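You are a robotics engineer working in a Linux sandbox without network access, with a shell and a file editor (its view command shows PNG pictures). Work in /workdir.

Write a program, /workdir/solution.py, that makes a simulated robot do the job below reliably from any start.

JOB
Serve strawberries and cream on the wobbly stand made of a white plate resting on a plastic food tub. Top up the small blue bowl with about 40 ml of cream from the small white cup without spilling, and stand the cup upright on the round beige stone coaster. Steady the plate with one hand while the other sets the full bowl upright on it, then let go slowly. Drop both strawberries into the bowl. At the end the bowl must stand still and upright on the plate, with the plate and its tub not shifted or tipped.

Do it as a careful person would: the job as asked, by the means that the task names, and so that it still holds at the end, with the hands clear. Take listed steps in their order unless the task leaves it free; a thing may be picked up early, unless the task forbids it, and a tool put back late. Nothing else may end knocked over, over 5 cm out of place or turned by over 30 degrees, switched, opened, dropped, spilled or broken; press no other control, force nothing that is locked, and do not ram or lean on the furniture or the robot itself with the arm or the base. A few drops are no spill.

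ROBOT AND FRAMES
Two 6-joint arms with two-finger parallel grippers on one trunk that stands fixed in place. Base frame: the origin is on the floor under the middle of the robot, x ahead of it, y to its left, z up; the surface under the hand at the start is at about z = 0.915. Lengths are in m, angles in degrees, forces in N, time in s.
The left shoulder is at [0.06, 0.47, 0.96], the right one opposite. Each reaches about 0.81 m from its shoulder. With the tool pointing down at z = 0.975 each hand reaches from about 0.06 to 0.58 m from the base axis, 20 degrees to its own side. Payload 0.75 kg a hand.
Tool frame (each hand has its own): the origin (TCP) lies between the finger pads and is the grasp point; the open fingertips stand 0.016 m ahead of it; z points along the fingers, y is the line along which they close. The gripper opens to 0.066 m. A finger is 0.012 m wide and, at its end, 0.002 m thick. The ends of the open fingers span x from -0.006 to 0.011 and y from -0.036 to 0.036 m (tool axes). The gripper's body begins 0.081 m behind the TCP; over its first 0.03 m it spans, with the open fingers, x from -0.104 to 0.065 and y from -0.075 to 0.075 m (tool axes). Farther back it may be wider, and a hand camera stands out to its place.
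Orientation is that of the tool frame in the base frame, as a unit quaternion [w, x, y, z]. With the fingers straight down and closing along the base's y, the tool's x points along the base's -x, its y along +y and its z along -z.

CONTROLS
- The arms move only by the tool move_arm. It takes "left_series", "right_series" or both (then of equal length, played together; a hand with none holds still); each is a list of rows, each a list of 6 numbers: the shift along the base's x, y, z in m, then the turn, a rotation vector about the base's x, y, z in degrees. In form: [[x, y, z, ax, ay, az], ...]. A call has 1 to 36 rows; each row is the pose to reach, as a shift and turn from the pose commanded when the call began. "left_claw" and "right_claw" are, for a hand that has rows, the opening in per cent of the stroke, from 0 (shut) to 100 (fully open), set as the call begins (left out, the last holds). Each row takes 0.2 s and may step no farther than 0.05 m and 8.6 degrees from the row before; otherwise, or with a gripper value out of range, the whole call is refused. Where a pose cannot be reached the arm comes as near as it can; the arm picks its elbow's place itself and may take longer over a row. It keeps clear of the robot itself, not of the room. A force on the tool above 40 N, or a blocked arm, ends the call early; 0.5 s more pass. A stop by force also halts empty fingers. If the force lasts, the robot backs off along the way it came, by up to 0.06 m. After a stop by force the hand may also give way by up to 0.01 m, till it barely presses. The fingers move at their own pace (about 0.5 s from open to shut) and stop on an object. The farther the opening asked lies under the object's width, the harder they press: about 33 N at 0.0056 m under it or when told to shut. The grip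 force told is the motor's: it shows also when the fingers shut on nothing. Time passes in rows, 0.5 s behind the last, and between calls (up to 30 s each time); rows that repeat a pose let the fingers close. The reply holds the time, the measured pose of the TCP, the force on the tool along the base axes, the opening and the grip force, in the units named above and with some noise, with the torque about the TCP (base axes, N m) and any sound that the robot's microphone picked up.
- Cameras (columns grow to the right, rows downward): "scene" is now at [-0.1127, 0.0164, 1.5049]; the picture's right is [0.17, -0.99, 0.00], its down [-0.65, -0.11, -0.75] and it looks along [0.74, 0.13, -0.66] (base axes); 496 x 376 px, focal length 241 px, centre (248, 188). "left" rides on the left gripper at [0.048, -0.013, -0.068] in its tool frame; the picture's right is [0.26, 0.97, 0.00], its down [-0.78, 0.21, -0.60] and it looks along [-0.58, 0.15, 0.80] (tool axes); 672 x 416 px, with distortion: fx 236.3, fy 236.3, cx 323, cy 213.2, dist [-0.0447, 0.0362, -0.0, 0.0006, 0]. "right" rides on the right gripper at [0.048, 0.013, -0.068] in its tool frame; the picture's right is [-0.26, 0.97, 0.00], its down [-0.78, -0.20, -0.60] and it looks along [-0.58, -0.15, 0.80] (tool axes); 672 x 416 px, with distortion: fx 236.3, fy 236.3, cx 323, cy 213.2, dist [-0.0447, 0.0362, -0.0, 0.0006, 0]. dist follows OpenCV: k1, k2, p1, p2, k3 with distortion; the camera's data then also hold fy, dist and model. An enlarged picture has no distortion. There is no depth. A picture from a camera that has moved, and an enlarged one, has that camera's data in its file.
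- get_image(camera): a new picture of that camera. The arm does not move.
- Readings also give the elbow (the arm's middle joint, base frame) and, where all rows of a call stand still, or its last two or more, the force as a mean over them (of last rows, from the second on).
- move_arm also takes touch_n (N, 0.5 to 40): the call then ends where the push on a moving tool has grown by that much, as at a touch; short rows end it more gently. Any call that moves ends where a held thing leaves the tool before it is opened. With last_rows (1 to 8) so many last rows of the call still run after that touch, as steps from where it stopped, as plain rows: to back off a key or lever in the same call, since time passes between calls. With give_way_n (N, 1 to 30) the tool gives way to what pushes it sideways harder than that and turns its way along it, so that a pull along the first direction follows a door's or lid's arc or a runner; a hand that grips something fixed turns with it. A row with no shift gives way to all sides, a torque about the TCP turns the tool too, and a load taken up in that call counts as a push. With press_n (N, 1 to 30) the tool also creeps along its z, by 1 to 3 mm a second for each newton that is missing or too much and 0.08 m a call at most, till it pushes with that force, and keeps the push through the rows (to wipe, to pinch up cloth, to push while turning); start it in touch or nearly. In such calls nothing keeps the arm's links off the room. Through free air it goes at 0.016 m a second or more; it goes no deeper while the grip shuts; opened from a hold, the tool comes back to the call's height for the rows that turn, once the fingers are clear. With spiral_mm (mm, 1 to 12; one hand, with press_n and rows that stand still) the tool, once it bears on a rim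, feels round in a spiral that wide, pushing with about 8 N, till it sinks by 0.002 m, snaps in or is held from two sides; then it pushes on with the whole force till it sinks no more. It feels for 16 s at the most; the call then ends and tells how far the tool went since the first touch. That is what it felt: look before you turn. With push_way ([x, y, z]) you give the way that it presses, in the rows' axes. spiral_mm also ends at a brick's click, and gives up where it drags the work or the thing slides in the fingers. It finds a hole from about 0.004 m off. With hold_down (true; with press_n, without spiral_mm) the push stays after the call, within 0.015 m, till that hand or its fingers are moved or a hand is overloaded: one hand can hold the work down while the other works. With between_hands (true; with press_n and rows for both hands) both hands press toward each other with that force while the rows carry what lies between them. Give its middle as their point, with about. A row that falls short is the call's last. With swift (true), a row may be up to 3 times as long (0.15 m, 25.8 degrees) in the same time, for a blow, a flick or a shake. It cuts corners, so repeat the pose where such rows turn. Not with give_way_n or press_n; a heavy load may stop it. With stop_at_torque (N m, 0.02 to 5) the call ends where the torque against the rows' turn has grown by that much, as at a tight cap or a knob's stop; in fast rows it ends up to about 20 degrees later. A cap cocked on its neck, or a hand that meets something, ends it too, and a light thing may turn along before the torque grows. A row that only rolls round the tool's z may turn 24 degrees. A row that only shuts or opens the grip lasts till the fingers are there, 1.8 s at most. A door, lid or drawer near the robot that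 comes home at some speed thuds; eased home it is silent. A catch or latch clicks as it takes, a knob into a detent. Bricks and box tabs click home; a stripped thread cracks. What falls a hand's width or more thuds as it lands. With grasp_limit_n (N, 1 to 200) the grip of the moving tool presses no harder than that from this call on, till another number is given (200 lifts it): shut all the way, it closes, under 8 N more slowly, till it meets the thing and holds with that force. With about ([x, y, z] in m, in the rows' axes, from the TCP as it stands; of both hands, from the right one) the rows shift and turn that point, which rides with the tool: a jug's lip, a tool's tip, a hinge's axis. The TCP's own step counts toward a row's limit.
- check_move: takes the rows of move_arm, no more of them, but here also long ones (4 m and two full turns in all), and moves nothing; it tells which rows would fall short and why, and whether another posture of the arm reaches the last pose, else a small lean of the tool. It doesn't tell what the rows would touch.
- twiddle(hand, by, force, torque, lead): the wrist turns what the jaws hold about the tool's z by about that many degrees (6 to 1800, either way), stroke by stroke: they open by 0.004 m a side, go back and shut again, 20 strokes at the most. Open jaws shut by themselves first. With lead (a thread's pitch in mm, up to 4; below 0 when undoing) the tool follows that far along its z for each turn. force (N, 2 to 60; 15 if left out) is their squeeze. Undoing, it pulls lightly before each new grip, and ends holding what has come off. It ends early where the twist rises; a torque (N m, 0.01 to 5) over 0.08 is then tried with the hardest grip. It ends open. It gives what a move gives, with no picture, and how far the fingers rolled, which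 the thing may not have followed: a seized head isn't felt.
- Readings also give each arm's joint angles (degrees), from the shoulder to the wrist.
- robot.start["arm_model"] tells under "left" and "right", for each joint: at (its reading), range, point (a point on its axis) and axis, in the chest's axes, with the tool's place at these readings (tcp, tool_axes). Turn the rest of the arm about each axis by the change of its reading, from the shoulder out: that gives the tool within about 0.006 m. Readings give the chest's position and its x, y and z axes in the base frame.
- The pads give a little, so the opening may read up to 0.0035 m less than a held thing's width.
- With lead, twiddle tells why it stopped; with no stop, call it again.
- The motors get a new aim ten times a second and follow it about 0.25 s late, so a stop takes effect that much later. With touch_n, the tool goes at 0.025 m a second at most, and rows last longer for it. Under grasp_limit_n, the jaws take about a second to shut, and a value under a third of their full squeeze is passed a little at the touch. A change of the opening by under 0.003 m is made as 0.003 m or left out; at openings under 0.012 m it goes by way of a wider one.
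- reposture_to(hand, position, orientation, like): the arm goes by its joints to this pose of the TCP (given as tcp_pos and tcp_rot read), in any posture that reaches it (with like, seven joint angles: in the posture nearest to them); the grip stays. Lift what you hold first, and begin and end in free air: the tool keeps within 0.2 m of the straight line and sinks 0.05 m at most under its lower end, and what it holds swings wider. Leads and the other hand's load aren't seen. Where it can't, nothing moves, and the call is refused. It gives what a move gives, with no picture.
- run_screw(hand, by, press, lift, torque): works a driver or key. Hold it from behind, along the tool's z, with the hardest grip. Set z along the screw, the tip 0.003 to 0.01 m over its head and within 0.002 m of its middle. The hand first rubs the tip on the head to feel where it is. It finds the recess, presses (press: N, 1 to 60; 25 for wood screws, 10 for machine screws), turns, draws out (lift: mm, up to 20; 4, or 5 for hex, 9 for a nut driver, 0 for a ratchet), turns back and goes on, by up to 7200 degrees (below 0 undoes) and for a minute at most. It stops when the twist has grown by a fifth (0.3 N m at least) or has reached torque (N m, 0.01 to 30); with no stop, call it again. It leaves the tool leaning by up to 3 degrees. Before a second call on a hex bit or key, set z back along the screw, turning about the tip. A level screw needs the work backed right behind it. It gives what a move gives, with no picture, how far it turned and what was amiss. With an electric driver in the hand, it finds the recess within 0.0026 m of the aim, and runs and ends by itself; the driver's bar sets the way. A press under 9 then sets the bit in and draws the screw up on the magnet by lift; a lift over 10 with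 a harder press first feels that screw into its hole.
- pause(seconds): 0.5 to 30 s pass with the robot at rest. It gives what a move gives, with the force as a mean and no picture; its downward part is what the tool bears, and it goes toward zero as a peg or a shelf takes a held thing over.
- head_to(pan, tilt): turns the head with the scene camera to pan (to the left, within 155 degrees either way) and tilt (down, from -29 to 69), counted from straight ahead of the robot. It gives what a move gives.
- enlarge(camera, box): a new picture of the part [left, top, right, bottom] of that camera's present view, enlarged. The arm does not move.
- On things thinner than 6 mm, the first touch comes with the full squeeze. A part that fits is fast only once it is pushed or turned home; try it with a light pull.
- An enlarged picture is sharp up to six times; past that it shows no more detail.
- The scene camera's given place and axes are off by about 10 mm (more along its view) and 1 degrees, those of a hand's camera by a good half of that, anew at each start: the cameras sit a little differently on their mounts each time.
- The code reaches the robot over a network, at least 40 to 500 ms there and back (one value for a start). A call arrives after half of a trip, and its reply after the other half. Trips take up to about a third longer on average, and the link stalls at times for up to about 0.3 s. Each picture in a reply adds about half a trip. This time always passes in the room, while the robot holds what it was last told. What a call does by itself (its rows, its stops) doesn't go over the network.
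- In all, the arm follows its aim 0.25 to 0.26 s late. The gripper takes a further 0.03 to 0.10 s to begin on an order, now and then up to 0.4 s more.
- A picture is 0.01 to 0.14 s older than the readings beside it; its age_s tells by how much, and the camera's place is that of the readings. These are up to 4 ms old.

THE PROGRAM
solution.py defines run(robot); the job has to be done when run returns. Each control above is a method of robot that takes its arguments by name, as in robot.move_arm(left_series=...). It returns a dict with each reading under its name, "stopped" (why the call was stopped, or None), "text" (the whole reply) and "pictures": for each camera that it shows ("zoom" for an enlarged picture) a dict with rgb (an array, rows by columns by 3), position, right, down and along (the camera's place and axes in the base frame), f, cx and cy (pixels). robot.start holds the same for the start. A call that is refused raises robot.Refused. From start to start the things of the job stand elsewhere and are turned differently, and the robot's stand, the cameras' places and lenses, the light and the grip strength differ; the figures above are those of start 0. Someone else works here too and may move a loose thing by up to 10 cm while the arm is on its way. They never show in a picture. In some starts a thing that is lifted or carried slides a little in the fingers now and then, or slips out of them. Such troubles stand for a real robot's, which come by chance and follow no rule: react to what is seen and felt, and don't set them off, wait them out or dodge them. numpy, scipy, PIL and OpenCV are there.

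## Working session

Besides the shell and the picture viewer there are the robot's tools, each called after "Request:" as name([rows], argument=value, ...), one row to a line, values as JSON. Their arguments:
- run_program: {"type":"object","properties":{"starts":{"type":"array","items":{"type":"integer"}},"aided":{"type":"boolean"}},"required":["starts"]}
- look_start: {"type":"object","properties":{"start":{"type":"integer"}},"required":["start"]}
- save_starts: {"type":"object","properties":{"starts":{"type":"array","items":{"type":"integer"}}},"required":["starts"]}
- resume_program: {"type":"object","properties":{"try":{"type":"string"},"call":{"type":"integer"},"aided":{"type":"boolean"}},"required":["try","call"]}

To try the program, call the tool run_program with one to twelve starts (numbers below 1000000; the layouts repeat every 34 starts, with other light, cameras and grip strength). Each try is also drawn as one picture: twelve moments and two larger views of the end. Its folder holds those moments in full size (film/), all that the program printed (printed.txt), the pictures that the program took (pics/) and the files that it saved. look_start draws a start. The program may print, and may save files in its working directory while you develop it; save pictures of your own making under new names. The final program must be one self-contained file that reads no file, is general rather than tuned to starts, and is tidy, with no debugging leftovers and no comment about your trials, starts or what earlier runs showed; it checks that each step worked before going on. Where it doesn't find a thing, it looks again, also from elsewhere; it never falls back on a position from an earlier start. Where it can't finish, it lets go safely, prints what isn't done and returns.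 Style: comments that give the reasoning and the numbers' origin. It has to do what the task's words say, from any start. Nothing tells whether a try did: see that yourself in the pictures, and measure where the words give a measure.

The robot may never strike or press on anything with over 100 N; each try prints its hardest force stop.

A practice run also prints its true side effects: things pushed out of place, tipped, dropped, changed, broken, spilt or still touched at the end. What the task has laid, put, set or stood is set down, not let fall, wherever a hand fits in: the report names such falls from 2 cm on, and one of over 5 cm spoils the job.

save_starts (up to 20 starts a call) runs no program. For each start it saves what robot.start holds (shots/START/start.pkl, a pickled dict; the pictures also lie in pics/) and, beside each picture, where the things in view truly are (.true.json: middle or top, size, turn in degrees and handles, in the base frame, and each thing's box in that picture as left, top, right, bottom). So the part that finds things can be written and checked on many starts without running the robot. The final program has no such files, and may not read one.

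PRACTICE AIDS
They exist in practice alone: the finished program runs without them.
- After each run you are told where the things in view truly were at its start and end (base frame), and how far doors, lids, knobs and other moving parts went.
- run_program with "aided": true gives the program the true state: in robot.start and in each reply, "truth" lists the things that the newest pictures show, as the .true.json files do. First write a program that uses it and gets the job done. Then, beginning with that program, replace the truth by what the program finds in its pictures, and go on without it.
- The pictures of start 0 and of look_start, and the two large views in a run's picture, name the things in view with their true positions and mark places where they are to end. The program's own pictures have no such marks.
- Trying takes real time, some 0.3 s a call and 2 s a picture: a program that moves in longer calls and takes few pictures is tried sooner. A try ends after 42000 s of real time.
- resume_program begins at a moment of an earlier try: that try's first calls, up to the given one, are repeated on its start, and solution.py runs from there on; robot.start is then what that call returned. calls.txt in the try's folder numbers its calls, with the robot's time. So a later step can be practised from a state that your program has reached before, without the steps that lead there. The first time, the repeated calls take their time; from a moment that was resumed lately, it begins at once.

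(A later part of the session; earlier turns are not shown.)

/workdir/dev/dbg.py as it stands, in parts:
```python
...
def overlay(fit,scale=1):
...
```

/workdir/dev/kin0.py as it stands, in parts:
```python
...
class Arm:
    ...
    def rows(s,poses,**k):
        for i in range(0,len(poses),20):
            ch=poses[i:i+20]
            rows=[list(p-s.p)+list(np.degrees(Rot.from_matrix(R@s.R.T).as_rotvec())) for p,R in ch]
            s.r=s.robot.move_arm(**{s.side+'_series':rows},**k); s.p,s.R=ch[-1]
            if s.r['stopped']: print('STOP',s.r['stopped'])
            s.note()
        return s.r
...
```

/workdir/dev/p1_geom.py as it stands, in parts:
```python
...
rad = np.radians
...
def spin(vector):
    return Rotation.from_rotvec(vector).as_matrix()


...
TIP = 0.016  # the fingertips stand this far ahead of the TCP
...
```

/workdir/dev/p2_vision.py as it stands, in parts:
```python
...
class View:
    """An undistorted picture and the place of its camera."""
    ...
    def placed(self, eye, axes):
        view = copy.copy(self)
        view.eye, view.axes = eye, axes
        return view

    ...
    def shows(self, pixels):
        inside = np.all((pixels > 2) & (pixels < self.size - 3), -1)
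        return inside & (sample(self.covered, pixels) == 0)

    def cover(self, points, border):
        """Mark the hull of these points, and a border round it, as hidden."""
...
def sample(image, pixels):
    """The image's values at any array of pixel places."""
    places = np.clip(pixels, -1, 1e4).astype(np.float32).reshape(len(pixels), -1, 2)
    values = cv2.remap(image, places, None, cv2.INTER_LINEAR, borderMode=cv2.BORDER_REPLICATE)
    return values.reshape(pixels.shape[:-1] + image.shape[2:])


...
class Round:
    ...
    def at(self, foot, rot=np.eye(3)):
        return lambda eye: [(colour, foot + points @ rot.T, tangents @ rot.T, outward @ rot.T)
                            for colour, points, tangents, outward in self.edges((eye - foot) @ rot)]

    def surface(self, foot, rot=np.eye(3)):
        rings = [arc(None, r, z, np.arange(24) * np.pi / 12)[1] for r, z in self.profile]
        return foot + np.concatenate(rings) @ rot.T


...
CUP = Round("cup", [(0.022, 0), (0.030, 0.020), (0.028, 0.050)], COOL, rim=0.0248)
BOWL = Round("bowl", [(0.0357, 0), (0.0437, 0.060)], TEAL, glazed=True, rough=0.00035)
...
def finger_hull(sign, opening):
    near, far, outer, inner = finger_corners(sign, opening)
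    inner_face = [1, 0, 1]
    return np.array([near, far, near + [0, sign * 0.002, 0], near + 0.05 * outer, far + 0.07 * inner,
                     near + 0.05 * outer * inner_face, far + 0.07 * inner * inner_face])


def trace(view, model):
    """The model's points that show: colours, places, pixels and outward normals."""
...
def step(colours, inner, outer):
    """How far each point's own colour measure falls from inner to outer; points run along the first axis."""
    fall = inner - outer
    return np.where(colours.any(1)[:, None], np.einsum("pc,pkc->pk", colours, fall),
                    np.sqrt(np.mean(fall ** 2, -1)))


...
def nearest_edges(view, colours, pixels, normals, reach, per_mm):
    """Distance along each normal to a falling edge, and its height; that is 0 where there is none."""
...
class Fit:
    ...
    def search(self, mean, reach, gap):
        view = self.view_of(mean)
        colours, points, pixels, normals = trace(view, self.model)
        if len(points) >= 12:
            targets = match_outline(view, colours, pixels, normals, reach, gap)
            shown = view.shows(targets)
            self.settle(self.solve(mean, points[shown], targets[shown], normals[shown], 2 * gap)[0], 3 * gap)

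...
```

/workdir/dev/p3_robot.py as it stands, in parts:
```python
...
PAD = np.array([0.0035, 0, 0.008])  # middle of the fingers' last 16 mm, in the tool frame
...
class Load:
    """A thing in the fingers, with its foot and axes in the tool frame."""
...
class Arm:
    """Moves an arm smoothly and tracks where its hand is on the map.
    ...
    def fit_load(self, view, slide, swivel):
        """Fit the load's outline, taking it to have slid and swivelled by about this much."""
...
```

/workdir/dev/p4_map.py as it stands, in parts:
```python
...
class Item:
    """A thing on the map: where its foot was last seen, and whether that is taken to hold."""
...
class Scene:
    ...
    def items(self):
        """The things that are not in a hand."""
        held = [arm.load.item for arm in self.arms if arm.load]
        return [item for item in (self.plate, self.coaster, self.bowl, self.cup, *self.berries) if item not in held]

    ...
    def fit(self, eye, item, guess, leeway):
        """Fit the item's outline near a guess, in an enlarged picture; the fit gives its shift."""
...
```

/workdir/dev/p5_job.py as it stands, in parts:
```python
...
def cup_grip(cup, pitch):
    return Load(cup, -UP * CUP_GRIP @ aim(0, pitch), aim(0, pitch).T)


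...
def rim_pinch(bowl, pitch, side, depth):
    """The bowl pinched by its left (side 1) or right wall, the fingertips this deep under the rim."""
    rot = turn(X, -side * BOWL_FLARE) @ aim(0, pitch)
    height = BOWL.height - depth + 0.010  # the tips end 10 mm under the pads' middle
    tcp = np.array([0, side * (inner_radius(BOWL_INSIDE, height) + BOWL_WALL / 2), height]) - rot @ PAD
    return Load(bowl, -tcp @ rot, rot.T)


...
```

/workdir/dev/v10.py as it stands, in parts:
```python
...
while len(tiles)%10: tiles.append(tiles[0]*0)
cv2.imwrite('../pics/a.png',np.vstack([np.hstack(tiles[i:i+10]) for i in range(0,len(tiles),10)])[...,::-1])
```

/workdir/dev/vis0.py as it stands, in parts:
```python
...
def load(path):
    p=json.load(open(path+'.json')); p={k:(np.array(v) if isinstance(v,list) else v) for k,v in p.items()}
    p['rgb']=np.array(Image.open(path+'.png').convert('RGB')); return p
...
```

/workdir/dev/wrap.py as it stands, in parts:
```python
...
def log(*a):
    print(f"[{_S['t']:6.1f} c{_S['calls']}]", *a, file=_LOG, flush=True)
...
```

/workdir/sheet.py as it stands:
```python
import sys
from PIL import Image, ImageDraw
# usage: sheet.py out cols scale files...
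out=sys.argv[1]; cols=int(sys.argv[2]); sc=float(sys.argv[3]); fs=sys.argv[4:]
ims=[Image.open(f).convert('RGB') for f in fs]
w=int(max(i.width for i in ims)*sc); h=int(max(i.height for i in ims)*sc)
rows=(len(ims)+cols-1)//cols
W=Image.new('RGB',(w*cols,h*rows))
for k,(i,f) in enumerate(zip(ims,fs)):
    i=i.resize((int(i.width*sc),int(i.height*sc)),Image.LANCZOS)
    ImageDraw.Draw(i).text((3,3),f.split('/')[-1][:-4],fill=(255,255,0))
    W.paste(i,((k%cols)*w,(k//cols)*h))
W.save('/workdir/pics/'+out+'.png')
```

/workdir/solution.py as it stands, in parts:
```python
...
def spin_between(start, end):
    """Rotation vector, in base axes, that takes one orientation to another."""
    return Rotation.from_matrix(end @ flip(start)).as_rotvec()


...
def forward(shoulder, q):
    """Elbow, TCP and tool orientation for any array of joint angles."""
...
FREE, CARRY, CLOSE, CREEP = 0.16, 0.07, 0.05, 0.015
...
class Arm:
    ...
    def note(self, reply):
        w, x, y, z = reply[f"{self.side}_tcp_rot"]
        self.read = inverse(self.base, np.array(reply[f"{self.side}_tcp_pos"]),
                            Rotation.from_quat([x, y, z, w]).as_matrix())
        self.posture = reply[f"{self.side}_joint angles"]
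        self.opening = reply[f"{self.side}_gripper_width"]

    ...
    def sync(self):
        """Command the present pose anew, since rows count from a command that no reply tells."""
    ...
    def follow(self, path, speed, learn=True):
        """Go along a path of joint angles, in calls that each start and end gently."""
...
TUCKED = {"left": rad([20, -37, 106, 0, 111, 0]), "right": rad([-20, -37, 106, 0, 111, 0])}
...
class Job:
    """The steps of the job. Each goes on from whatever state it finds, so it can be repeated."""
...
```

```bash
cd /workdir && cat > dev/t31.py <<'EOF'
import re,glob
for f in sorted(glob.glob('runs/0[12][0789]_start*/log.txt')):
    grp=[]; step=''
    for l in open(f):
        m=re.search(r'== (\w+)',l)
        if m and m[1] in('take_cup','take_bowl','pour','set_down','take_stock'): step=m[1]
        m=re.search(r'c(\d+)\]\s+f(\d+) fit_load sup ([\d.]+) seen ([\d.]+).* score ([\d.]+)/([\d.]+) chi (\d+) d (.*)',l)
        if m: grp.append((float(m[5]),float(m[3]),float(m[4]),int(m[7]),m[2],m[8]))
        m=re.search(r'c(\d+)\]\s+load ([\d.]+) (.*)',l)
        if m and grp:
            if len(grp)>1 and not ('020_start4' in f and int(m[1])>161):
                o=sorted(grp[1:],key=lambda g:-g[0])
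                print(f[5:-8],'c'+m[1],step,m[2],'narrow',grp[0][:5],'| others',[g[:4] for g in o[:4]],m[3][:22])
            grp=[]
EOF
python3 dev/t31.py | cut -c1-260
```

```text
018_start30 c143 set_down 0.0045 narrow (0.19, 0.85, 0.68, 1, '058') | others [(0.19, 0.85, 0.68, 1), (0.19, 0.85, 0.68, 4), (0.18, 0.8, 0.68, 8), (0.15, 0.7, 0.69, 4)] slid 2.9 firm True [ 3
018_start36 c167 take_bowl 0.0032 narrow (0.17, 0.79, 0.74, 18, '077') | others [(0.21, 0.89, 0.65, 11), (0.2, 0.88, 0.74, 8), (0.17, 0.79, 0.74, 18), (0.15, 0.73, 0.68, 11)] slid 0.0 firm True [ 3
018_start37 c97 set_down 0.0564 narrow (0.2, 0.85, 0.66, 0, '050') | others [(0.21, 0.86, 0.67, 4), (0.21, 0.85, 0.67, 8), (0.21, 0.95, 0.66, 5), (0.2, 0.85, 0.66, 0)] slid 0.9 firm True [24
018_start38 c53 take_cup 0.0583 narrow (0.22, 0.86, 0.73, 1, '026') | others [(0.23, 0.89, 0.73, 11), (0.22, 0.82, 0.73, 23), (0.22, 0.84, 0.73, 7), (0.22, 0.86, 0.73, 1)] slid 1.4 firm True [24
018_start38 c55 take_cup 0.0583 narrow (0.22, 0.86, 0.73, 0, '047') | others [(0.22, 0.88, 0.73, 6), (0.22, 0.86, 0.73, 0), (0.22, 0.86, 0.73, 12), (0.22, 0.85, 0.72, 7)] slid 1.3 firm True [24
018_start43 c138 take_bowl 0.004 narrow (0.22, 0.89, 0.66, 6, '062') | others [(0.22, 0.89, 0.66, 6), (0.18, 0.77, 0.75, 8), (0.17, 0.77, 0.65, 5), (0.16, 0.77, 0.58, 7)] slid 0.0 firm True [ 2
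018_start45 c162 set_down 0.0039 narrow (0.16, 0.77, 0.68, 3, '074') | others [(0.16, 0.77, 0.68, 3), (0.14, 0.72, 0.72, 8), (0.12, 0.66, 0.65, 4), (0.12, 0.68, 0.7, 10)] slid 0.0 firm True [ 2
018_start48 c162 set_down 0.0025 narrow (0.17, 0.8, 0.68, 13, '075') | others [(0.17, 0.82, 0.68, 20), (0.17, 0.8, 0.68, 13), (0.17, 0.82, 0.68, 9), (0.14, 0.78, 0.66, 13)] slid 8.2 firm False [ 
018_start48 c167 set_down 0.0025 narrow (0.18, 0.87, 0.68, 0, '087') | others [(0.18, 0.89, 0.68, 6), (0.18, 0.87, 0.68, 0), (0.14, 0.7, 0.74, 20), (0.13, 0.78, 0.62, 9)] slid 7.9 firm False [ 
019_start22 c54 pour 0.059 narrow (0.21, 0.87, 0.7, 0, '024') | others [(0.25, 0.95, 0.72, 6), (0.25, 0.95, 0.72, 5), (0.23, 0.83, 0.74, 7), (0.21, 0.87, 0.7, 0)] slid 1.3 firm True [24
019_start22 c62 pour 0.0588 narrow (0.19, 0.76, 0.71, 0, '048') | others [(0.2, 0.77, 0.72, 6), (0.19, 0.76, 0.71, 0), (0.18, 0.68, 0.78, 13), (0.18, 0.67, 0.92, 15)] slid 1.4 firm True [24
019_start22 c73 set_down 0.0588 narrow (0.22, 0.87, 0.72, 0, '073') | others [(0.22, 0.87, 0.72, 0), (0.21, 0.8, 0.75, 24), (0.21, 0.8, 0.75, 9), (0.2, 0.78, 0.81, 2)] slid 1.4 firm True [24
019_start22 c127 take_bowl 0.0056 narrow (0.21, 0.86, 0.67, 2, '114') | others [(0.21, 0.86, 0.67, 2), (0.21, 0.88, 0.67, 9), (0.17, 0.85, 0.74, 2), (0.17, 0.79, 0.7, 11)] slid 0.6 firm True [ 2
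019_start29 c78 set_down 0.0563 narrow (0.2, 0.87, 0.69, 0, '035') | others [(0.21, 0.87, 0.68, 4), (0.2, 0.87, 0.69, 0), (0.2, 0.85, 0.68, 10), (0.2, 0.85, 0.68, 6)] slid 0.3 firm True [24
019_start29 c146 take_bowl 0.0036 narrow (0.22, 0.85, 0.71, 1, '078') | others [(0.22, 0.88, 0.71, 6), (0.22, 0.85, 0.71, 1), (0.22, 0.87, 0.7, 7), (0.18, 0.88, 0.78, 8)] slid 0.0 firm True [ 3
019_start31 c134 set_down 0.0024 narrow (0.2, 0.82, 0.7, 0, '053') | others [(0.2, 0.82, 0.7, 0), (0.19, 0.81, 0.7, 5), (0.18, 0.73, 0.69, 5), (0.16, 0.7, 0.76, 6)] slid 0.8 firm True [ 3
019_start32 c71 set_down 0.0564 narrow (0.14, 0.64, 0.71, 10, '033') | others [(0.22, 0.92, 0.72, 7), (0.21, 0.91, 0.71, 26), (0.21, 0.91, 0.72, 12), (0.19, 0.82, 0.7, 12)] slid 1.2 firm True [26
019_start32 c148 set_down 0.004 narrow (0.2, 0.87, 0.67, 0, '082') | others [(0.2, 0.88, 0.67, 6), (0.2, 0.87, 0.67, 0), (0.2, 0.85, 0.68, 5), (0.16, 0.7, 0.73, 5)] slid 1.1 firm True [ 2
019_start34 c141 set_down 0.0027 narrow (0.2, 0.87, 0.68, 4, '058') | others [(0.2, 0.86, 0.68, 10), (0.2, 0.87, 0.68, 4), (0.16, 0.7, 0.75, 2), (0.16, 0.73, 0.7, 4)] slid 0.0 firm True [ 3
020_start12 c187 set_down 0.0056 narrow (0.19, 0.86, 0.71, 0, '087') | others [(0.21, 0.94, 0.71, 8), (0.2, 0.89, 0.7, 4), (0.19, 0.86, 0.71, 0), (0.16, 0.71, 0.73, 2)] slid 1.5 firm True [ 3
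020_start13 c150 take_bowl 0.0055 narrow (0.24, 0.94, 0.7, 6, '062') | others [(0.24, 0.95, 0.7, 12), (0.24, 0.94, 0.7, 6), (0.24, 0.94, 0.7, 13), (0.19, 0.79, 0.76, 8)] slid 0.0 firm True [ 3
020_start13 c159 set_down 0.0055 narrow (0.2, 0.86, 0.69, 0, '076') | others [(0.2, 0.86, 0.69, 0), (0.2, 0.86, 0.69, 5), (0.16, 0.67, 0.75, 3), (0.15, 0.67, 0.68, 4)] slid 0.0 firm True [ 3
020_start2 c48 take_cup 0.0534 narrow (0.27, 0.96, 0.75, 12, '019') | others [(0.27, 0.96, 0.75, 12), (0.27, 0.96, 0.75, 1), (0.27, 0.96, 0.75, 3), (0.27, 0.96, 0.75, 22)] slid 13.9 firm False [
020_start2 c52 take_stock 0.0534 narrow (0.26, 0.97, 0.75, 0, '040') | others [(0.26, 0.95, 0.75, 0)] slid 13.9 firm False [
020_start2 c198 set_down 0.0032 narrow (0.19, 0.87, 0.67, 1, '101') | others [(0.2, 0.89, 0.67, 5), (0.19, 0.88, 0.67, 8), (0.19, 0.87, 0.67, 1), (0.14, 0.65, 0.73, 3)] slid 1.2 firm True [ 2
020_start3 c75 set_down 0.0558 narrow (0.22, 0.87, 0.69, 0, '035') | others [(0.23, 0.9, 0.69, 25), (0.22, 0.87, 0.69, 21), (0.22, 0.88, 0.69, 6), (0.22, 0.87, 0.69, 0)] slid 1.6 firm True [27
020_start3 c135 take_bowl 0.0023 narrow (0.22, 0.91, 0.71, 7, '078') | others [(0.23, 0.92, 0.71, 3), (0.22, 0.91, 0.71, 7), (0.17, 0.75, 0.76, 9), (0.17, 0.75, 0.71, 4)] slid 8.4 firm False [ 
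020_start3 c140 take_stock 0.0023 narrow (0.24, 0.92, 0.71, 0, '089') | others [(0.24, 0.93, 0.71, 0)] slid 8.4 firm False [ 
020_start33 c58 take_cup 0.0528 narrow (0.27, 0.96, 0.75, 13, '025') | others [(0.27, 0.96, 0.75, 13), (0.27, 0.96, 0.75, 1), (0.26, 0.95, 0.75, 3), (0.26, 0.94, 0.74, 29)] slid 13.9 firm False [
020_start33 c62 take_stock 0.0528 narrow (0.28, 0.99, 0.75, 0, '046') | others [(0.28, 0.99, 0.75, 0)] slid 13.9 firm False [
020_start33 c64 set_down 0.052 narrow (0.15, 0.6, 0.7, 6, '048') | others [(0.24, 0.97, 0.7, 6), (0.16, 0.67, 0.72, 10), (0.16, 0.7, 0.7, 4), (0.15, 0.6, 0.7, 6)] slid 21.1 firm False [
020_start33 c115 pour 0.0546 narrow (0.23, 0.88, 0.74, 1, '079') | others [(0.23, 0.88, 0.74, 8), (0.23, 0.88, 0.74, 1), (0.22, 0.84, 0.73, 11), (0.22, 0.86, 0.73, 4)] slid 2.5 firm True [21
020_start33 c119 pour 0.0546 narrow (0.23, 0.86, 0.73, 0, '101') | others [(0.23, 0.84, 0.73, 6), (0.23, 0.86, 0.73, 0), (0.22, 0.86, 0.73, 13), (0.22, 0.83, 0.73, 6)] slid 2.5 firm True [21
020_start33 c123 pour 0.0546 narrow (0.22, 0.86, 0.73, 0, '123') | others [(0.23, 0.87, 0.73, 7), (0.22, 0.86, 0.73, 0), (0.22, 0.85, 0.73, 13), (0.22, 0.84, 0.73, 7)] slid 2.1 firm True [21
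020_start33 c132 set_down 0.0546 narrow (0.21, 0.86, 0.73, 0, '147') | others [(0.21, 0.86, 0.73, 0), (0.21, 0.87, 0.73, 6), (0.17, 0.7, 0.73, 6), (0.17, 0.65, 0.79, 14)] slid 2.8 firm True [21
020_start33 c136 set_down 0.0546 narrow (0.22, 0.84, 0.73, 0, '169') | others [(0.24, 0.91, 0.7, 5), (0.22, 0.84, 0.73, 0), (0.2, 0.81, 0.8, 16), (0.19, 0.81, 0.73, 8)] slid 2.7 firm True [22
020_start33 c196 take_bowl 0.0044 narrow (0.25, 0.98, 0.69, 5, '213') | others [(0.25, 0.98, 0.69, 12), (0.25, 0.98, 0.69, 5), (0.24, 0.97, 0.69, 1), (0.2, 0.85, 0.69, 8)] slid 8.4 firm False [ 
020_start33 c200 take_stock 0.0044 narrow (0.25, 0.95, 0.69, 0, '224') | others [(0.25, 0.98, 0.69, 0)] slid 8.4 firm False [ 
020_start33 c243 take_bowl 0.0044 narrow (0.22, 0.88, 0.68, 6, '241') | others [(0.22, 0.88, 0.68, 6), (0.17, 0.81, 0.74, 5), (0.17, 0.76, 0.67, 8), (0.16, 0.74, 0.71, 7)] slid 0.0 firm True [ 2
020_start33 c252 set_down 0.0036 narrow (0.17, 0.85, 0.68, 0, '260') | others [(0.17, 0.82, 0.68, 7), (0.17, 0.85, 0.68, 0), (0.17, 0.82, 0.68, 4), (0.14, 0.8, 0.65, 8)] slid 1.1 firm True [ 2
020_start4 c153 take_bowl 0.0043 narrow (0.2, 0.86, 0.68, 1, '063') | others [(0.2, 0.86, 0.68, 1), (0.19, 0.9, 0.76, 11), (0.18, 0.82, 0.66, 5), (0.17, 0.84, 0.68, 4)] slid 0.0 firm False [ 
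020_start4 c160 take_bowl 0.004 narrow (0.15, 0.84, 0.75, 0, '074') | others [(0.18, 0.76, 0.65, 16), (0.15, 0.84, 0.73, 18), (0.15, 0.75, 0.75, 9), (0.15, 0.84, 0.75, 0)] slid 0.0 firm True [ 2
020_start6 c59 take_cup 0.054 narrow (0.22, 0.84, 0.7, 12, '027') | others [(0.22, 0.84, 0.7, 12), (0.22, 0.85, 0.7, 1), (0.22, 0.84, 0.7, 8), (0.2, 0.86, 0.74, 9)] slid 13.6 firm False [
020_start6 c63 take_stock 0.054 narrow (0.22, 0.86, 0.7, 0, '048') | others [(0.23, 0.89, 0.7, 6), (0.23, 0.91, 0.7, 6), (0.23, 0.86, 0.7, 6), (0.23, 0.9, 0.7, 6)] slid 13.7 firm False [
020_start6 c65 set_down 0.054 narrow (0.22, 0.84, 0.7, 0, '070') | others [(0.23, 0.88, 0.7, 6), (0.23, 0.88, 0.7, 6), (0.22, 0.84, 0.7, 6), (0.22, 0.84, 0.7, 0)] slid 13.7 firm False [
020_start6 c69 set_down 0.054 narrow (0.21, 0.84, 0.7, 0, '081') | others [(0.22, 0.9, 0.7, 6), (0.21, 0.85, 0.7, 6), (0.21, 0.84, 0.7, 0), (0.18, 0.77, 0.75, 11)] slid 13.7 firm False [
020_start6 c198 take_bowl 0.0024 narrow (0.17, 0.88, 0.53, 0, '143') | others [(0.17, 0.88, 0.54, 6), (0.17, 0.88, 0.53, 0), (0.14, 0.76, 0.56, 22), (0.13, 0.66, 0.71, 6)] slid 0.0 firm True [31
020_start9 c133 take_bowl 0.0024 narrow (0.25, 0.97, 0.67, 8, '053') | others [(0.25, 0.97, 0.67, 8), (0.25, 0.98, 0.67, 3), (0.2, 0.81, 0.68, 13), (0.18, 0.79, 0.71, 8)] slid 9.5 firm False [ 
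020_start9 c138 take_stock 0.0024 narrow (0.24, 0.99, 0.65, 0, '064') | others [(0.24, 0.99, 0.65, 0)] slid 9.5 firm False [ 
020_start9 c142 set_down 0.0024 narrow (0.18, 0.78, 0.66, 1, '066') | others [(0.18, 0.78, 0.66, 7), (0.18, 0.78, 0.66, 1), (0.13, 0.6, 0.66, 6), (0.1, 0.69, 0.57, 8)] slid 12.3 firm False [
020_start9 c184 set_down 0.0048 narrow (0.2, 0.88, 0.66, 0, '087') | others [(0.2, 0.88, 0.66, 0), (0.19, 0.82, 0.67, 4), (0.15, 0.73, 0.68, 10), (0.14, 0.72, 0.67, 5)] slid 1.0 firm True [ 3
```

```bash
cd /workdir && python3 sheet.py a 3 0.6 runs/020_start4/f06[345]_fit_load.jpg runs/020_start4/f07[48]_fit_load.jpg runs/020_start4/f085_fit_load.jpg
```

```text
(no output)
```

View /workdir/pics/a.png

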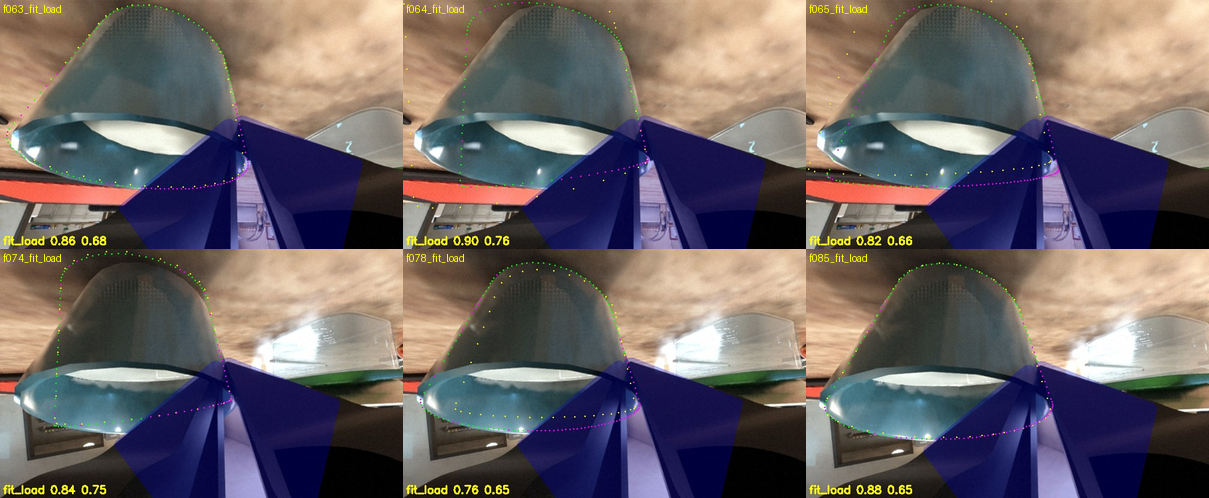

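```bash
cd /workdir/dev && nproc && cat dbg.py | head -30 && cat > l4.py <<'EOF'
# test set of held-vessel pictures; ranks all slide hypotheses by several scores
import time,sys,glob,re,pickle,json
exec(''.join(open(f).read() for f in('p1_geom.py','p2_vision.py','p3_robot.py','p4_map.py','p5_job.py')))
exec(open('dbg.py').read())
np.set_printoptions(precision=2,suppress=True,linewidth=200)
def cases(run):
    sts=sorted(glob.glob(run+'/state_c*_pour.pkl'),key=lambda f:int(re.search(r'_c(\d+)',f)[1]))
    sts=[pickle.load(open(f,'rb')) for f in sts if 'room' not in f]
    if not sts: return
    cam=sts[0]['arms'][1]['cams'][1]
    calls=[int(l.split()[0]) for l in open(run+'/calls.txt') if 'enlarge' in l or 'get_image' in l]
    pic=dict(zip(calls,[f[:-5] for f in sorted(glob.glob(run+'/pics/*.json'))[3:]]))
    for l in open(run+'/log.txt'):
        if 'REFUSED' in l: return
        m=re.search(r'c(\d+)\]\s+load ([\d.]+) slid ([\d.]+) firm (\w+) \[([^\]]*)\]',l)
        if not m or int(m[1]) not in pic: continue
        w=float(m[2]); foot=np.array(m[5].split(),float)/1000
        if .015<w<.045 or m[4]!='True': continue
        if w>.04: opts=[cup_grip(Item(CUP),rad(p)) for p in (36,39,42,46,50,55,62)]
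        else: opts=[rim_pinch(Item(BOWL),rad(p),s,d) for p in(50,60,70,80,90) for s in(-1,1) for d in(.014,.018,.021)]
        ld=min(opts,key=lambda o:np.linalg.norm(o.foot-foot))
        yield run,int(m[1]),pic[int(m[1])],cam,w,ld.item.shape.name,foot,ld.rot
def setup(case):
    run,c,pic,cam,w,name,foot,rot=case
    v=View(vis0.load(pic)).placed(*cam)
    for s in(-1,1): v.cover(finger_hull(s,w),.001)
    a=Arm.__new__(Arm); a.load=Load(Item(CUP if name=='cup' else BOWL),foot,rot); a.opening=w
    a.look=lambda *k:v; a.camera=v; a.load_pose=lambda:(a.load.foot,a.load.rot)
    return a,v
def measures(a,fit):
    v=fit.view_of(fit.mean); sh=a.load.item.shape; out=[]
    for model in (fit.model,sh.at(a.load.foot,a.load.rot)):
        c,p,px,n=trace(v,model)
        if len(p)<12 or not hasattr(fit,'fine'): return None
        d,h=nearest_edges(v,c,px,n,fit.fine,fit.per_mm); s=v.shows(px); h=h*s*(np.abs(d)<.7*fit.fine)
        gap=max(1.3*fit.per_mm,fit.fine); i,o,b=(sample(v.logs,(px+k*gap*n)[:,None]) for k in(-1,1,2))
        con=np.minimum(step(c,i,o),step(c,i,b))[:,0]*s
        out+=[np.sqrt(np.minimum(h,.15)).mean(),np.minimum(h,.15).mean(),np.minimum(h,.3).mean(),np.clip(con,-.1,.2).mean()]
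    return out
def work(case):
    a,v=setup(case); ld=a.load; rows=[]
    for slide in np.arange(0,ld.depth+TIP/2,.01):
        for sw in rad([0,-30,-15,15,30]):
            f=a.fit_load(v,slide,sw); m=measures(a,f)
            if m is None: continue
            pts=ld.item.shape.surface(ld.foot,ld.rot); moved=PAD+(pts-PAD-f.mean[:3])@spin(-f.mean[3:]).T
            rows.append([np.linalg.norm(moved-pts,axis=1).mean()*1000,f.support,f.seen,f.score,*m])
    return case[:2]+(case[5],),np.array(rows)
if __name__=='__main__':
    from multiprocessing import Pool
    cs=[c for r in sorted(glob.glob('../runs/01[89]_start*')+glob.glob('../runs/020_start*')) for c in cases(r)]
    print(len(cs)); pickle.dump(cs,open('loadcases.pkl','wb'))
    with Pool() as p: res=p.map(work,cs,4)
    pickle.dump(res,open('l4.pkl','wb'))
EOF
OMP_NUM_THREADS=1 timeout 570 python3 l4.py
```

```text
2
import vis0
def overlay(fit,scale=1):
    v=fit.view_of(fit.mean); im=np.ascontiguousarray(v.rgb.copy()); im[v.covered>0]=im[v.covered>0]//2+np.uint8([0,0,60])
    c,p,px0,n=trace(fit.view_of(fit.prior),fit.model)
    for u in px0[::2]:
        if np.all(np.abs(u)<5000): cv2.circle(im,tuple(int(round(x)) for x in u),1,(255,255,0),-1)
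    c,p,px,n=trace(v,fit.model)
    if len(p):
        per=1e-3*v.focal/np.median(v.depth(p)); fine=getattr(fit,'fine',1.5); d,f=nearest_edges(v,c,px,n,fine,per); good=(f>0)&(np.abs(d)<.7*fine)
        for u,g in zip(px,good):
            if np.all(np.abs(u)<5000): cv2.circle(im,tuple(int(round(x)) for x in u),1,(0,255,0) if g else (255,0,255),-1)
    cv2.putText(im,f'{fit.support:.2f} {fit.seen:.2f}',(5,im.shape[0]-8),0,.6,(255,255,0),2)
    return im
416
```

```bash
cd /workdir/dev && ls l4.pkl; mkdir -p old/c15 && cp p[1-5]_*.py wrap.py inject.py old/c15/ && (OMP_NUM_THREADS=1 OPENBLAS_NUM_THREADS=1 nohup python3 l4.py > l4.out 2>&1 &) ; sleep 2; grep -n "TROUBLE\|INJECT\|== \(add_berry\|bring_berry\|take_berry\|set_down\|drop_berry\|take_stock\)\|sight_straw\|located straw\|truth straw" ../runs/020_start6/log.txt | cut -c1-200 | tail -70
```

```text
l4.pkl
1:[   0.0 c0] INJECT plan ['blind_head', 'cup_high']
13:[  12.3 c19]     located strawberry True [499.2 183.7 915. ] vs truth [29.2 13.7]
15:[  12.3 c21]     located strawberry True [529.5  62.9 915. ] vs truth [29.5 12.9]
78:[  68.8 c55] INJECT cup_high
116:[  81.8 c61] TROUBLE in check_load the cup has slid in the fingers
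117:[  81.8 c61] == take_stock (real 278)
132:[  84.6 c63] == set_down right    (real 292)
197:[ 133.9 c88]     located strawberry True [499.4 183.8 915. ] vs truth [29.4 13.8]
199:[ 133.9 c89]     located strawberry True [529.5  62.8 915. ] vs truth [29.5 12.8]
284:[ 225.6 c133] == set_down right coaster   (real 852)
401:[ 325.4 c198] == set_down right plate   (real 1206)
472:[ 401.8 c257] == add_berry (real 1455)
473:[ 401.8 c257] == bring_berry strawberry (real 1455)
475:[ 401.8 c257] == take_berry left strawberry (real 1456)
483:[ 410.0 c262]   f178 sight_straw sup 1.00 seen 1.00 exp 1.00 score 0.37/0.14 chi 1 d [-2.4  6.4 -1.6] [ 0.1 -0.1 -0.3  0.3 -1.6 -0.7]
486:[ 413.5 c264]   f179 sight_straw sup 1.00 seen 1.00 exp 1.00 score 0.36/0.36 chi 1 d [ 1.6  0.6 -0.4] [-0.   0.1 -0.  -0.1 -0.3  0.1]
490:[ 416.2 c267]   f180 sight_straw sup 1.00 seen 1.00 exp 1.00 score 0.36/0.36 chi 0 d [-0.1  0.2 -0.2] [-0.   0.   0.  -0.1 -0.1  0. ]
498:[ 426.6 c271] == set_down left    (real 1523)
521:[ 458.0 c283] == take_berry right strawberry (real 1604)
523:[ 458.0 c284]     located strawberry True [472.6 104.  915. ] vs truth [28.6 13. ]
531:[ 469.5 c291]   f184 sight_straw sup 1.00 seen 1.00 exp 1.00 score 0.38/0.33 chi 13 d [-19.4   3.6   6.1] [ 3.9  0.7  0.2  0.8 -1.6 -0.4]
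534:[ 474.6 c293]   f185 sight_straw sup 1.00 seen 1.00 exp 1.00 score 0.36/0.35 chi 0 d [ 0.5 -0.2  0.5] [-0.2  0.  -0.   0.8  0.3  0.1]
537:[ 476.4 c295]   f186 sight_straw sup 0.99 seen 1.00 exp 1.00 score 0.36/0.36 chi 0 d [0.8 1.5 0.3] [-0.1 -0.1 -0.   0.5  0.4  0.1]
547:[ 488.0 c300] == drop_berry right (real 1681)
581:[ 527.6 c318] == add_berry (real 1792)
582:[ 527.6 c318] == bring_berry strawberry (real 1792)
584:[ 527.6 c318] == take_berry right strawberry (real 1793)
592:[ 539.5 c324] TROUBLE in approach the strawberry has been moved
593:[ 539.5 c324] == take_stock (real 1825)
613:[ 559.6 c347]     located strawberry True [472.6 104.3 915. ] vs truth [28.6 13.3]
614:[ 559.6 c347] == add_berry (real 1881)
615:[ 559.6 c347] == bring_berry strawberry (real 1881)
617:[ 559.6 c347] == take_berry right strawberry (real 1881)
624:[ 572.3 c352]   f210 sight_straw sup 0.98 seen 1.00 exp 1.00 score 0.37/0.03 chi 1 d [ 4.2  4.5 -1.1] [-1.   0.3 -0.1 -1.  -2.4  0.4]
627:[ 575.6 c354]   f211 sight_straw sup 0.99 seen 1.00 exp 1.00 score 0.37/0.37 chi 0 d [ 1.6  3.2 -0.3] [-0.1 -0.1 -0.   0.4  0.6 -0.5]
633:[ 580.8 c359]   f212 sight_straw sup 1.00 seen 1.00 exp 1.00 score 0.37/0.37 chi 0 d [0.4 0.6 0.1] [-0.1 -0.  -0.  -0.1  0.2  0.1]
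640:[ 591.6 c363] == drop_berry right (real 1964)
```

```bash
cd /workdir/dev && pkill -f l4.py; cat > l5.py <<'EOF'
import pickle,numpy as np
np.set_printoptions(precision=2,suppress=True,linewidth=200)
res=pickle.load(open('l4.pkl','rb')); print(len(res))
S={'score':lambda r:r[:,3],'sup*score':lambda r:r[:,1]*r[:,3],'any lin':lambda r:r[:,5],'any lin.3':lambda r:r[:,6],'any con':lambda r:r[:,7],'own sqrt':lambda r:r[:,8],'own lin':lambda r:r[:,9],'own con':lambda r:r[:,11],
'sum lin':lambda r:r[:,5]+r[:,9],'sum con':lambda r:r[:,7]+r[:,11],'all':lambda r:r[:,5]+r[:,9]+r[:,7]+r[:,11],'anylin+con':lambda r:r[:,5]+r[:,7]}
for kind in('cup','bowl'):
  for name,f in S.items():
    ratios=[]
    for k,r in res:
        if k[2]!=kind or not len(r): continue
        near=r[:,0]<4; far=r[:,0]>8
        if near.any() and far.any(): s=f(r); ratios.append((s[far].max()/s[near].max(),k[0][8:],k[1]))
    ratios.sort(reverse=True); v=np.array([x[0] for x in ratios])
    print(kind,f'{name:10s}',len(v),'median',round(np.median(v),2),'p90',round(np.percentile(v,90),2),'top',[(round(a,2),b,c) for a,b,c in ratios[:4]])
EOF
python3 l5.py | sed 's/np.float64//g'
```

```text
416
cup score      249 median 0.68 p90 0.79 top [((1.14), '019_start22', 62), ((1.05), '020_start18', 61), ((0.99), '019_start22', 58), ((0.95), '020_start18', 58)]
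cup sup*score  249 median 0.49 p90 0.62 top [((1.18), '020_start18', 61), ((1.1), '019_start22', 62), ((0.97), '020_start18', 58), ((0.91), '019_start22', 58)]
cup any lin    249 median 0.61 p90 0.73 top [((1.14), '019_start22', 62), ((1.07), '019_start22', 58), ((1.02), '020_start18', 61), ((0.82), '020_start18', 58)]
cup any lin.3  249 median 0.58 p90 0.71 top [((1.15), '019_start22', 62), ((1.15), '019_start22', 58), ((1.08), '020_start18', 61), ((0.91), '019_start22', 48)]
cup any con    249 median 0.98 p90 1.09 top [((1.24), '019_start22', 62), ((1.2), '018_start38', 53), ((1.19), '018_start47', 79), ((1.18), '018_start43', 82)]
cup own sqrt   249 median 0.66 p90 1.23 top [((3.72), '020_start13', 73), ((3.33), '019_start22', 54), ((2.7), '019_start15', 51), ((2.37), '018_start47', 54)]
cup own lin    249 median 0.66 p90 1.25 top [((5.0), '020_start13', 73), ((3.75), '019_start22', 54), ((2.92), '019_start15', 51), ((2.59), '019_start28', 57)]
cup own con    249 median 0.76 p90 2.68 top [((117.53), '020_start5', 117), ((12.2), '019_start34', 52), ((7.91), '019_start15', 55), ((7.51), '019_start32', 63)]
cup sum lin    249 median 0.61 p90 0.75 top [((1.17), '019_start22', 62), ((1.04), '019_start22', 58), ((0.9), '020_start33', 123), ((0.87), '019_start29', 61)]
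cup sum con    249 median 0.89 p90 1.16 top [((1.56), '020_start13', 73), ((1.53), '018_start47', 54), ((1.45), '018_start7', 50), ((1.45), '020_start33', 123)]
cup all        249 median 0.77 p90 0.95 top [((1.21), '020_start33', 123), ((1.14), '020_start13', 73), ((1.11), '019_start34', 52), ((1.1), '019_start23', 51)]
cup anylin+con 249 median 0.82 p90 0.92 top [((1.11), '019_start22', 62), ((1.11), '019_start22', 58), ((1.04), '018_start38', 53), ((0.99), '019_start29', 78)]
bowl score      159 median 0.75 p90 0.85 top [((1.52), '020_start33', 256), ((1.17), '020_start4', 160), ((1.1), '020_start33', 252), ((1.09), '018_start46', 155)]
bowl sup*score  159 median 0.61 p90 0.77 top [((1.93), '020_start33', 256), ((1.29), '020_start4', 160), ((1.23), '020_start33', 252), ((1.08), '018_start46', 155)]
bowl any lin    159 median 0.68 p90 0.81 top [((1.73), '020_start33', 256), ((1.16), '018_start46', 155), ((1.12), '020_start33', 252), ((1.09), '020_start4', 160)]
bowl any lin.3  159 median 0.66 p90 0.82 top [((1.82), '020_start33', 256), ((1.3), '020_start33', 252), ((1.23), '018_start46', 155), ((1.12), '018_start43', 146)]
bowl any con    159 median 0.92 p90 1.11 top [((1.32), '020_start2', 193), ((1.31), '020_start33', 256), ((1.25), '020_start33', 252), ((1.21), '018_start46', 146)]
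bowl own sqrt   159 median 0.55 p90 0.77 top [((2.02), '020_start33', 256), ((1.06), '020_start33', 252), ((0.94), '020_start4', 160), ((0.91), '018_start46', 155)]
bowl own lin    159 median 0.52 p90 0.75 top [((2.05), '020_start33', 256), ((1.2), '020_start33', 252), ((1.04), '020_start4', 160), ((0.96), '018_start36', 167)]
bowl own con    159 median 0.59 p90 0.85 top [((2.22), '020_start33', 256), ((1.5), '020_start4', 160), ((1.17), '018_start36', 167), ((1.11), '020_start33', 252)]
bowl sum lin    159 median 0.6 p90 0.76 top [((1.8), '020_start33', 256), ((1.15), '020_start33', 252), ((1.05), '018_start46', 155), ((1.01), '020_start4', 160)]
bowl sum con    159 median 0.75 p90 0.9 top [((1.55), '020_start33', 256), ((1.19), '020_start33', 252), ((1.15), '018_start46', 155), ((1.13), '020_start4', 160)]
bowl all        159 median 0.68 p90 0.84 top [((1.63), '020_start33', 256), ((1.2), '020_start33', 252), ((1.08), '020_start4', 160), ((1.04), '018_start46', 155)]
bowl anylin+con 159 median 0.8 p90 0.94 top [((1.44), '020_start33', 256), ((1.22), '020_start33', 252), ((1.16), '018_start46', 155), ((1.1), '020_start2', 193)]
```

```bash
cd /workdir/dev && cat > l6.py <<'EOF'
exec(open('l4.py').read().split("if __name__")[0])
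cs=pickle.load(open('loadcases.pkl','rb')); ims=[]
for key in sys.argv[1:]:
    r,c=key.split(':'); case=[x for x in cs if x[0].endswith(r) and x[1]==int(c)][0]
    a,v=setup(case); ld=a.load
    fs=[a.fit_load(v,s,w) for s in np.arange(0,ld.depth+TIP/2,.01) for w in rad([0,-30,-15,15,30])]
    b=max(fs,key=lambda f:f.score)
    for f in(fs[0],b):
        im=overlay(f); cv2.putText(im,f'{key} {f.score:.2f} {np.degrees(f.mean[3:]).round()}',(5,20),0,.6,(255,255,0),2); ims.append(im)
ims+=[ims[0]*0]*(-len(ims)%4)
cv2.imwrite('../pics/a.png',cv2.resize(np.vstack([np.hstack(ims[i:i+4]) for i in range(0,len(ims),4)]),None,fx=.62,fy=.62,interpolation=cv2.INTER_AREA)[...,::-1])
EOF
python3 l6.py 019_start22:62 020_start18:61 020_start33:256 020_start33:252 018_start46:155 018_start43:146
```

```text
(no output)
```

View /workdir/pics/a.png

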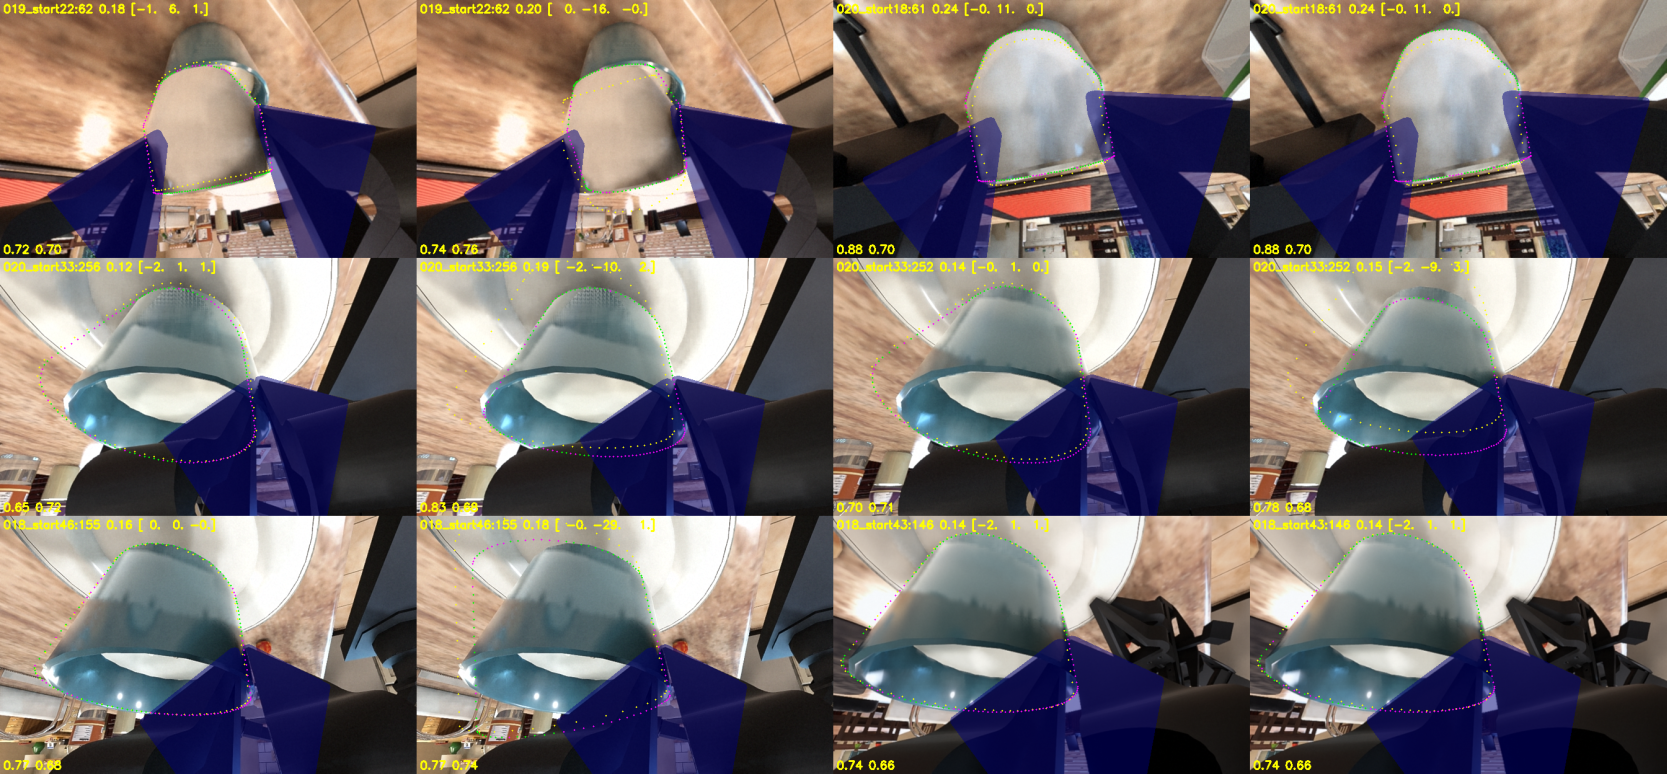

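```bash
cd /workdir/dev && cat p[1-5]_*.py > ../solution.py && cat >> ../solution.py <<'EOF'

def run(robot):
    job = Job(robot); arm = job.left
    arm.sync()
    start, goal = arm.joints, TUCKED[arm.side]
    folded = np.array([start[0], *goal[1:5], start[5]])
    arm.follow(lambda t: start + (folded - start) * t[:, None], FREE)
    g = rad([0, -30, 100, -5, 40, 0])
    arm.follow(lambda t: folded + (g - folded) * t[:, None], FREE)
    def show(r):
        print({k: v for k, v in r.items() if k not in ('text', 'pictures', 'truth') and not k.startswith(('right', 'chest', 'head', 'left_', 'arm'))}, r['left_joint angles'])
        print([l for l in r['text'].split('\n') if not l.startswith(('left_', 'right_', 'chest', 'head', 'truth'))])
    def rows_to(q, n):
        _, t, r = forward(arm.base, [arm.sent, q]); v = spin_between(r[0], r[1])
        return [[*((t[1] - t[0]) * f), *np.degrees(v * f)] for f in np.arange(1, n + 1) / n]
    q = rad([0, -30, 100, 60, 1, -70]); r = robot.move_arm(left_series=rows_to(q, 20)); arm.sent = q; show(r)
    r = robot.move_arm(left_series=rows_to(g, 20)); arm.sent = g; show(r)
    arm.note(r); arm.sync(); print(np.degrees(arm.read))
    r = robot.move_arm(left_series=[[0, 0, 0.03 * k, 0, 0, 0] for k in range(1, 25)]); show(r)
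    r = robot.move_arm(left_series=[[0, 0, 0, 0, 0, 0]] * 3); show(r)
EOF
```

```text
(no output)
```

Request:
run_program(starts=[0], aided=true)

```text
start 0: the program ran to its end; ended at 24 s after 8 calls; force stops 0; side effects: none; picture: runs/021_start0/film.png
truly, at the start (base frame, m): toothpick cup middle [0.597, -0.238, 0.94], turned 39.0 degrees; meal bowl middle [0.44, -0.226, 0.945], turned -167.0 degrees; sandstone coaster middle [0.57, -0.12, 0.918], turned 90.0 degrees; side plate middle [0.41, 0.01, 0.988], turned 90.0 degrees; hulled strawberry middle [0.37, 0.37, 0.933], turned 90.0 degrees; hulled strawberry middle [0.4, 0.25, 0.933], turned 90.0 degrees; television power button middle [0.41, -0.294, 1.005], slid to -0.0 (shut 0.0, open 0.002); food tub middle [0.41, 0.01, 0.945], turned 90.0 degrees; wrapped straw middle [0.57, 0.19, 0.918], turned 82.0 degrees
truly, at the end (base frame, m): toothpick cup middle [0.597, -0.238, 0.94], turned 39.0 degrees; meal bowl middle [0.44, -0.226, 0.945], turned -167.0 degrees; sandstone coaster middle [0.57, -0.12, 0.918], turned 90.0 degrees; side plate middle [0.41, 0.01, 0.988], turned 90.0 degrees; hulled strawberry middle [0.37, 0.37, 0.933], turned 90.0 degrees; hulled strawberry middle [0.4, 0.25, 0.933], turned 90.0 degrees; television power button middle [0.41, -0.294, 1.005], slid to -0.0 (shut 0.0, open 0.002); food tub middle [0.41, 0.01, 0.945], turned 90.0 degrees
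truly, parts that move: television power button slides from 0 (shut) to 2 (open) mm: -0 at the start, -0 to -0 on the way, -0 at the end
{'stopped': None, 'time': 14.7, "left joints allow a turn about the tool's z of": [320.0, -200.0]} [-0.6, -30.1, 0.0, 100.6, -1.7, 1.4, 11.9]
['time: 14.7', "left joints allow a turn about the tool's z of: [320.0, -200.0]"]
{'stopped': None, 'time': 19.4, "left joints allow a turn about the tool's z of": [170.0, -170.0]} [-0.2, -30.1, 0.0, 100.8, 5.3, 40.1, -0.4]
['time: 19.4', "left joints allow a turn about the tool's z of: [170.0, -170.0]"]
[  0.27446303 -30.102203   100.77407267  -5.38101532  40.15110957
   0.18386988]
{'stopped': None, 'time': 22.4, 'left hand out of reach, approached as far as the arm can': 'row 7 (row 7: the arm is stretched; short by 0.024 m and 0.0 degrees)', "left joints allow a turn about the tool's z of": [170.0, -170.0]} [-0.2, 3.6, 0.0, 15.9, 3.5, 89.8, 3.4]
['time: 22.4', 'left hand out of reach, approached as far as the arm can: row 7 (row 7: the arm is stretched; short by 0.024 m and 0.0 degrees)', "left joints allow a turn about the tool's z of: [170.0, -170.0]"]
{'stopped': None, 'time': 23.6, "left joints allow a turn about the tool's z of": [170.0, -170.0]} [-0.2, 3.6, 0.0, 15.9, 3.5, 89.8, 3.4]
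['time: 23.6', "left joints allow a turn about the tool's z of: [170.0, -170.0]"]
```

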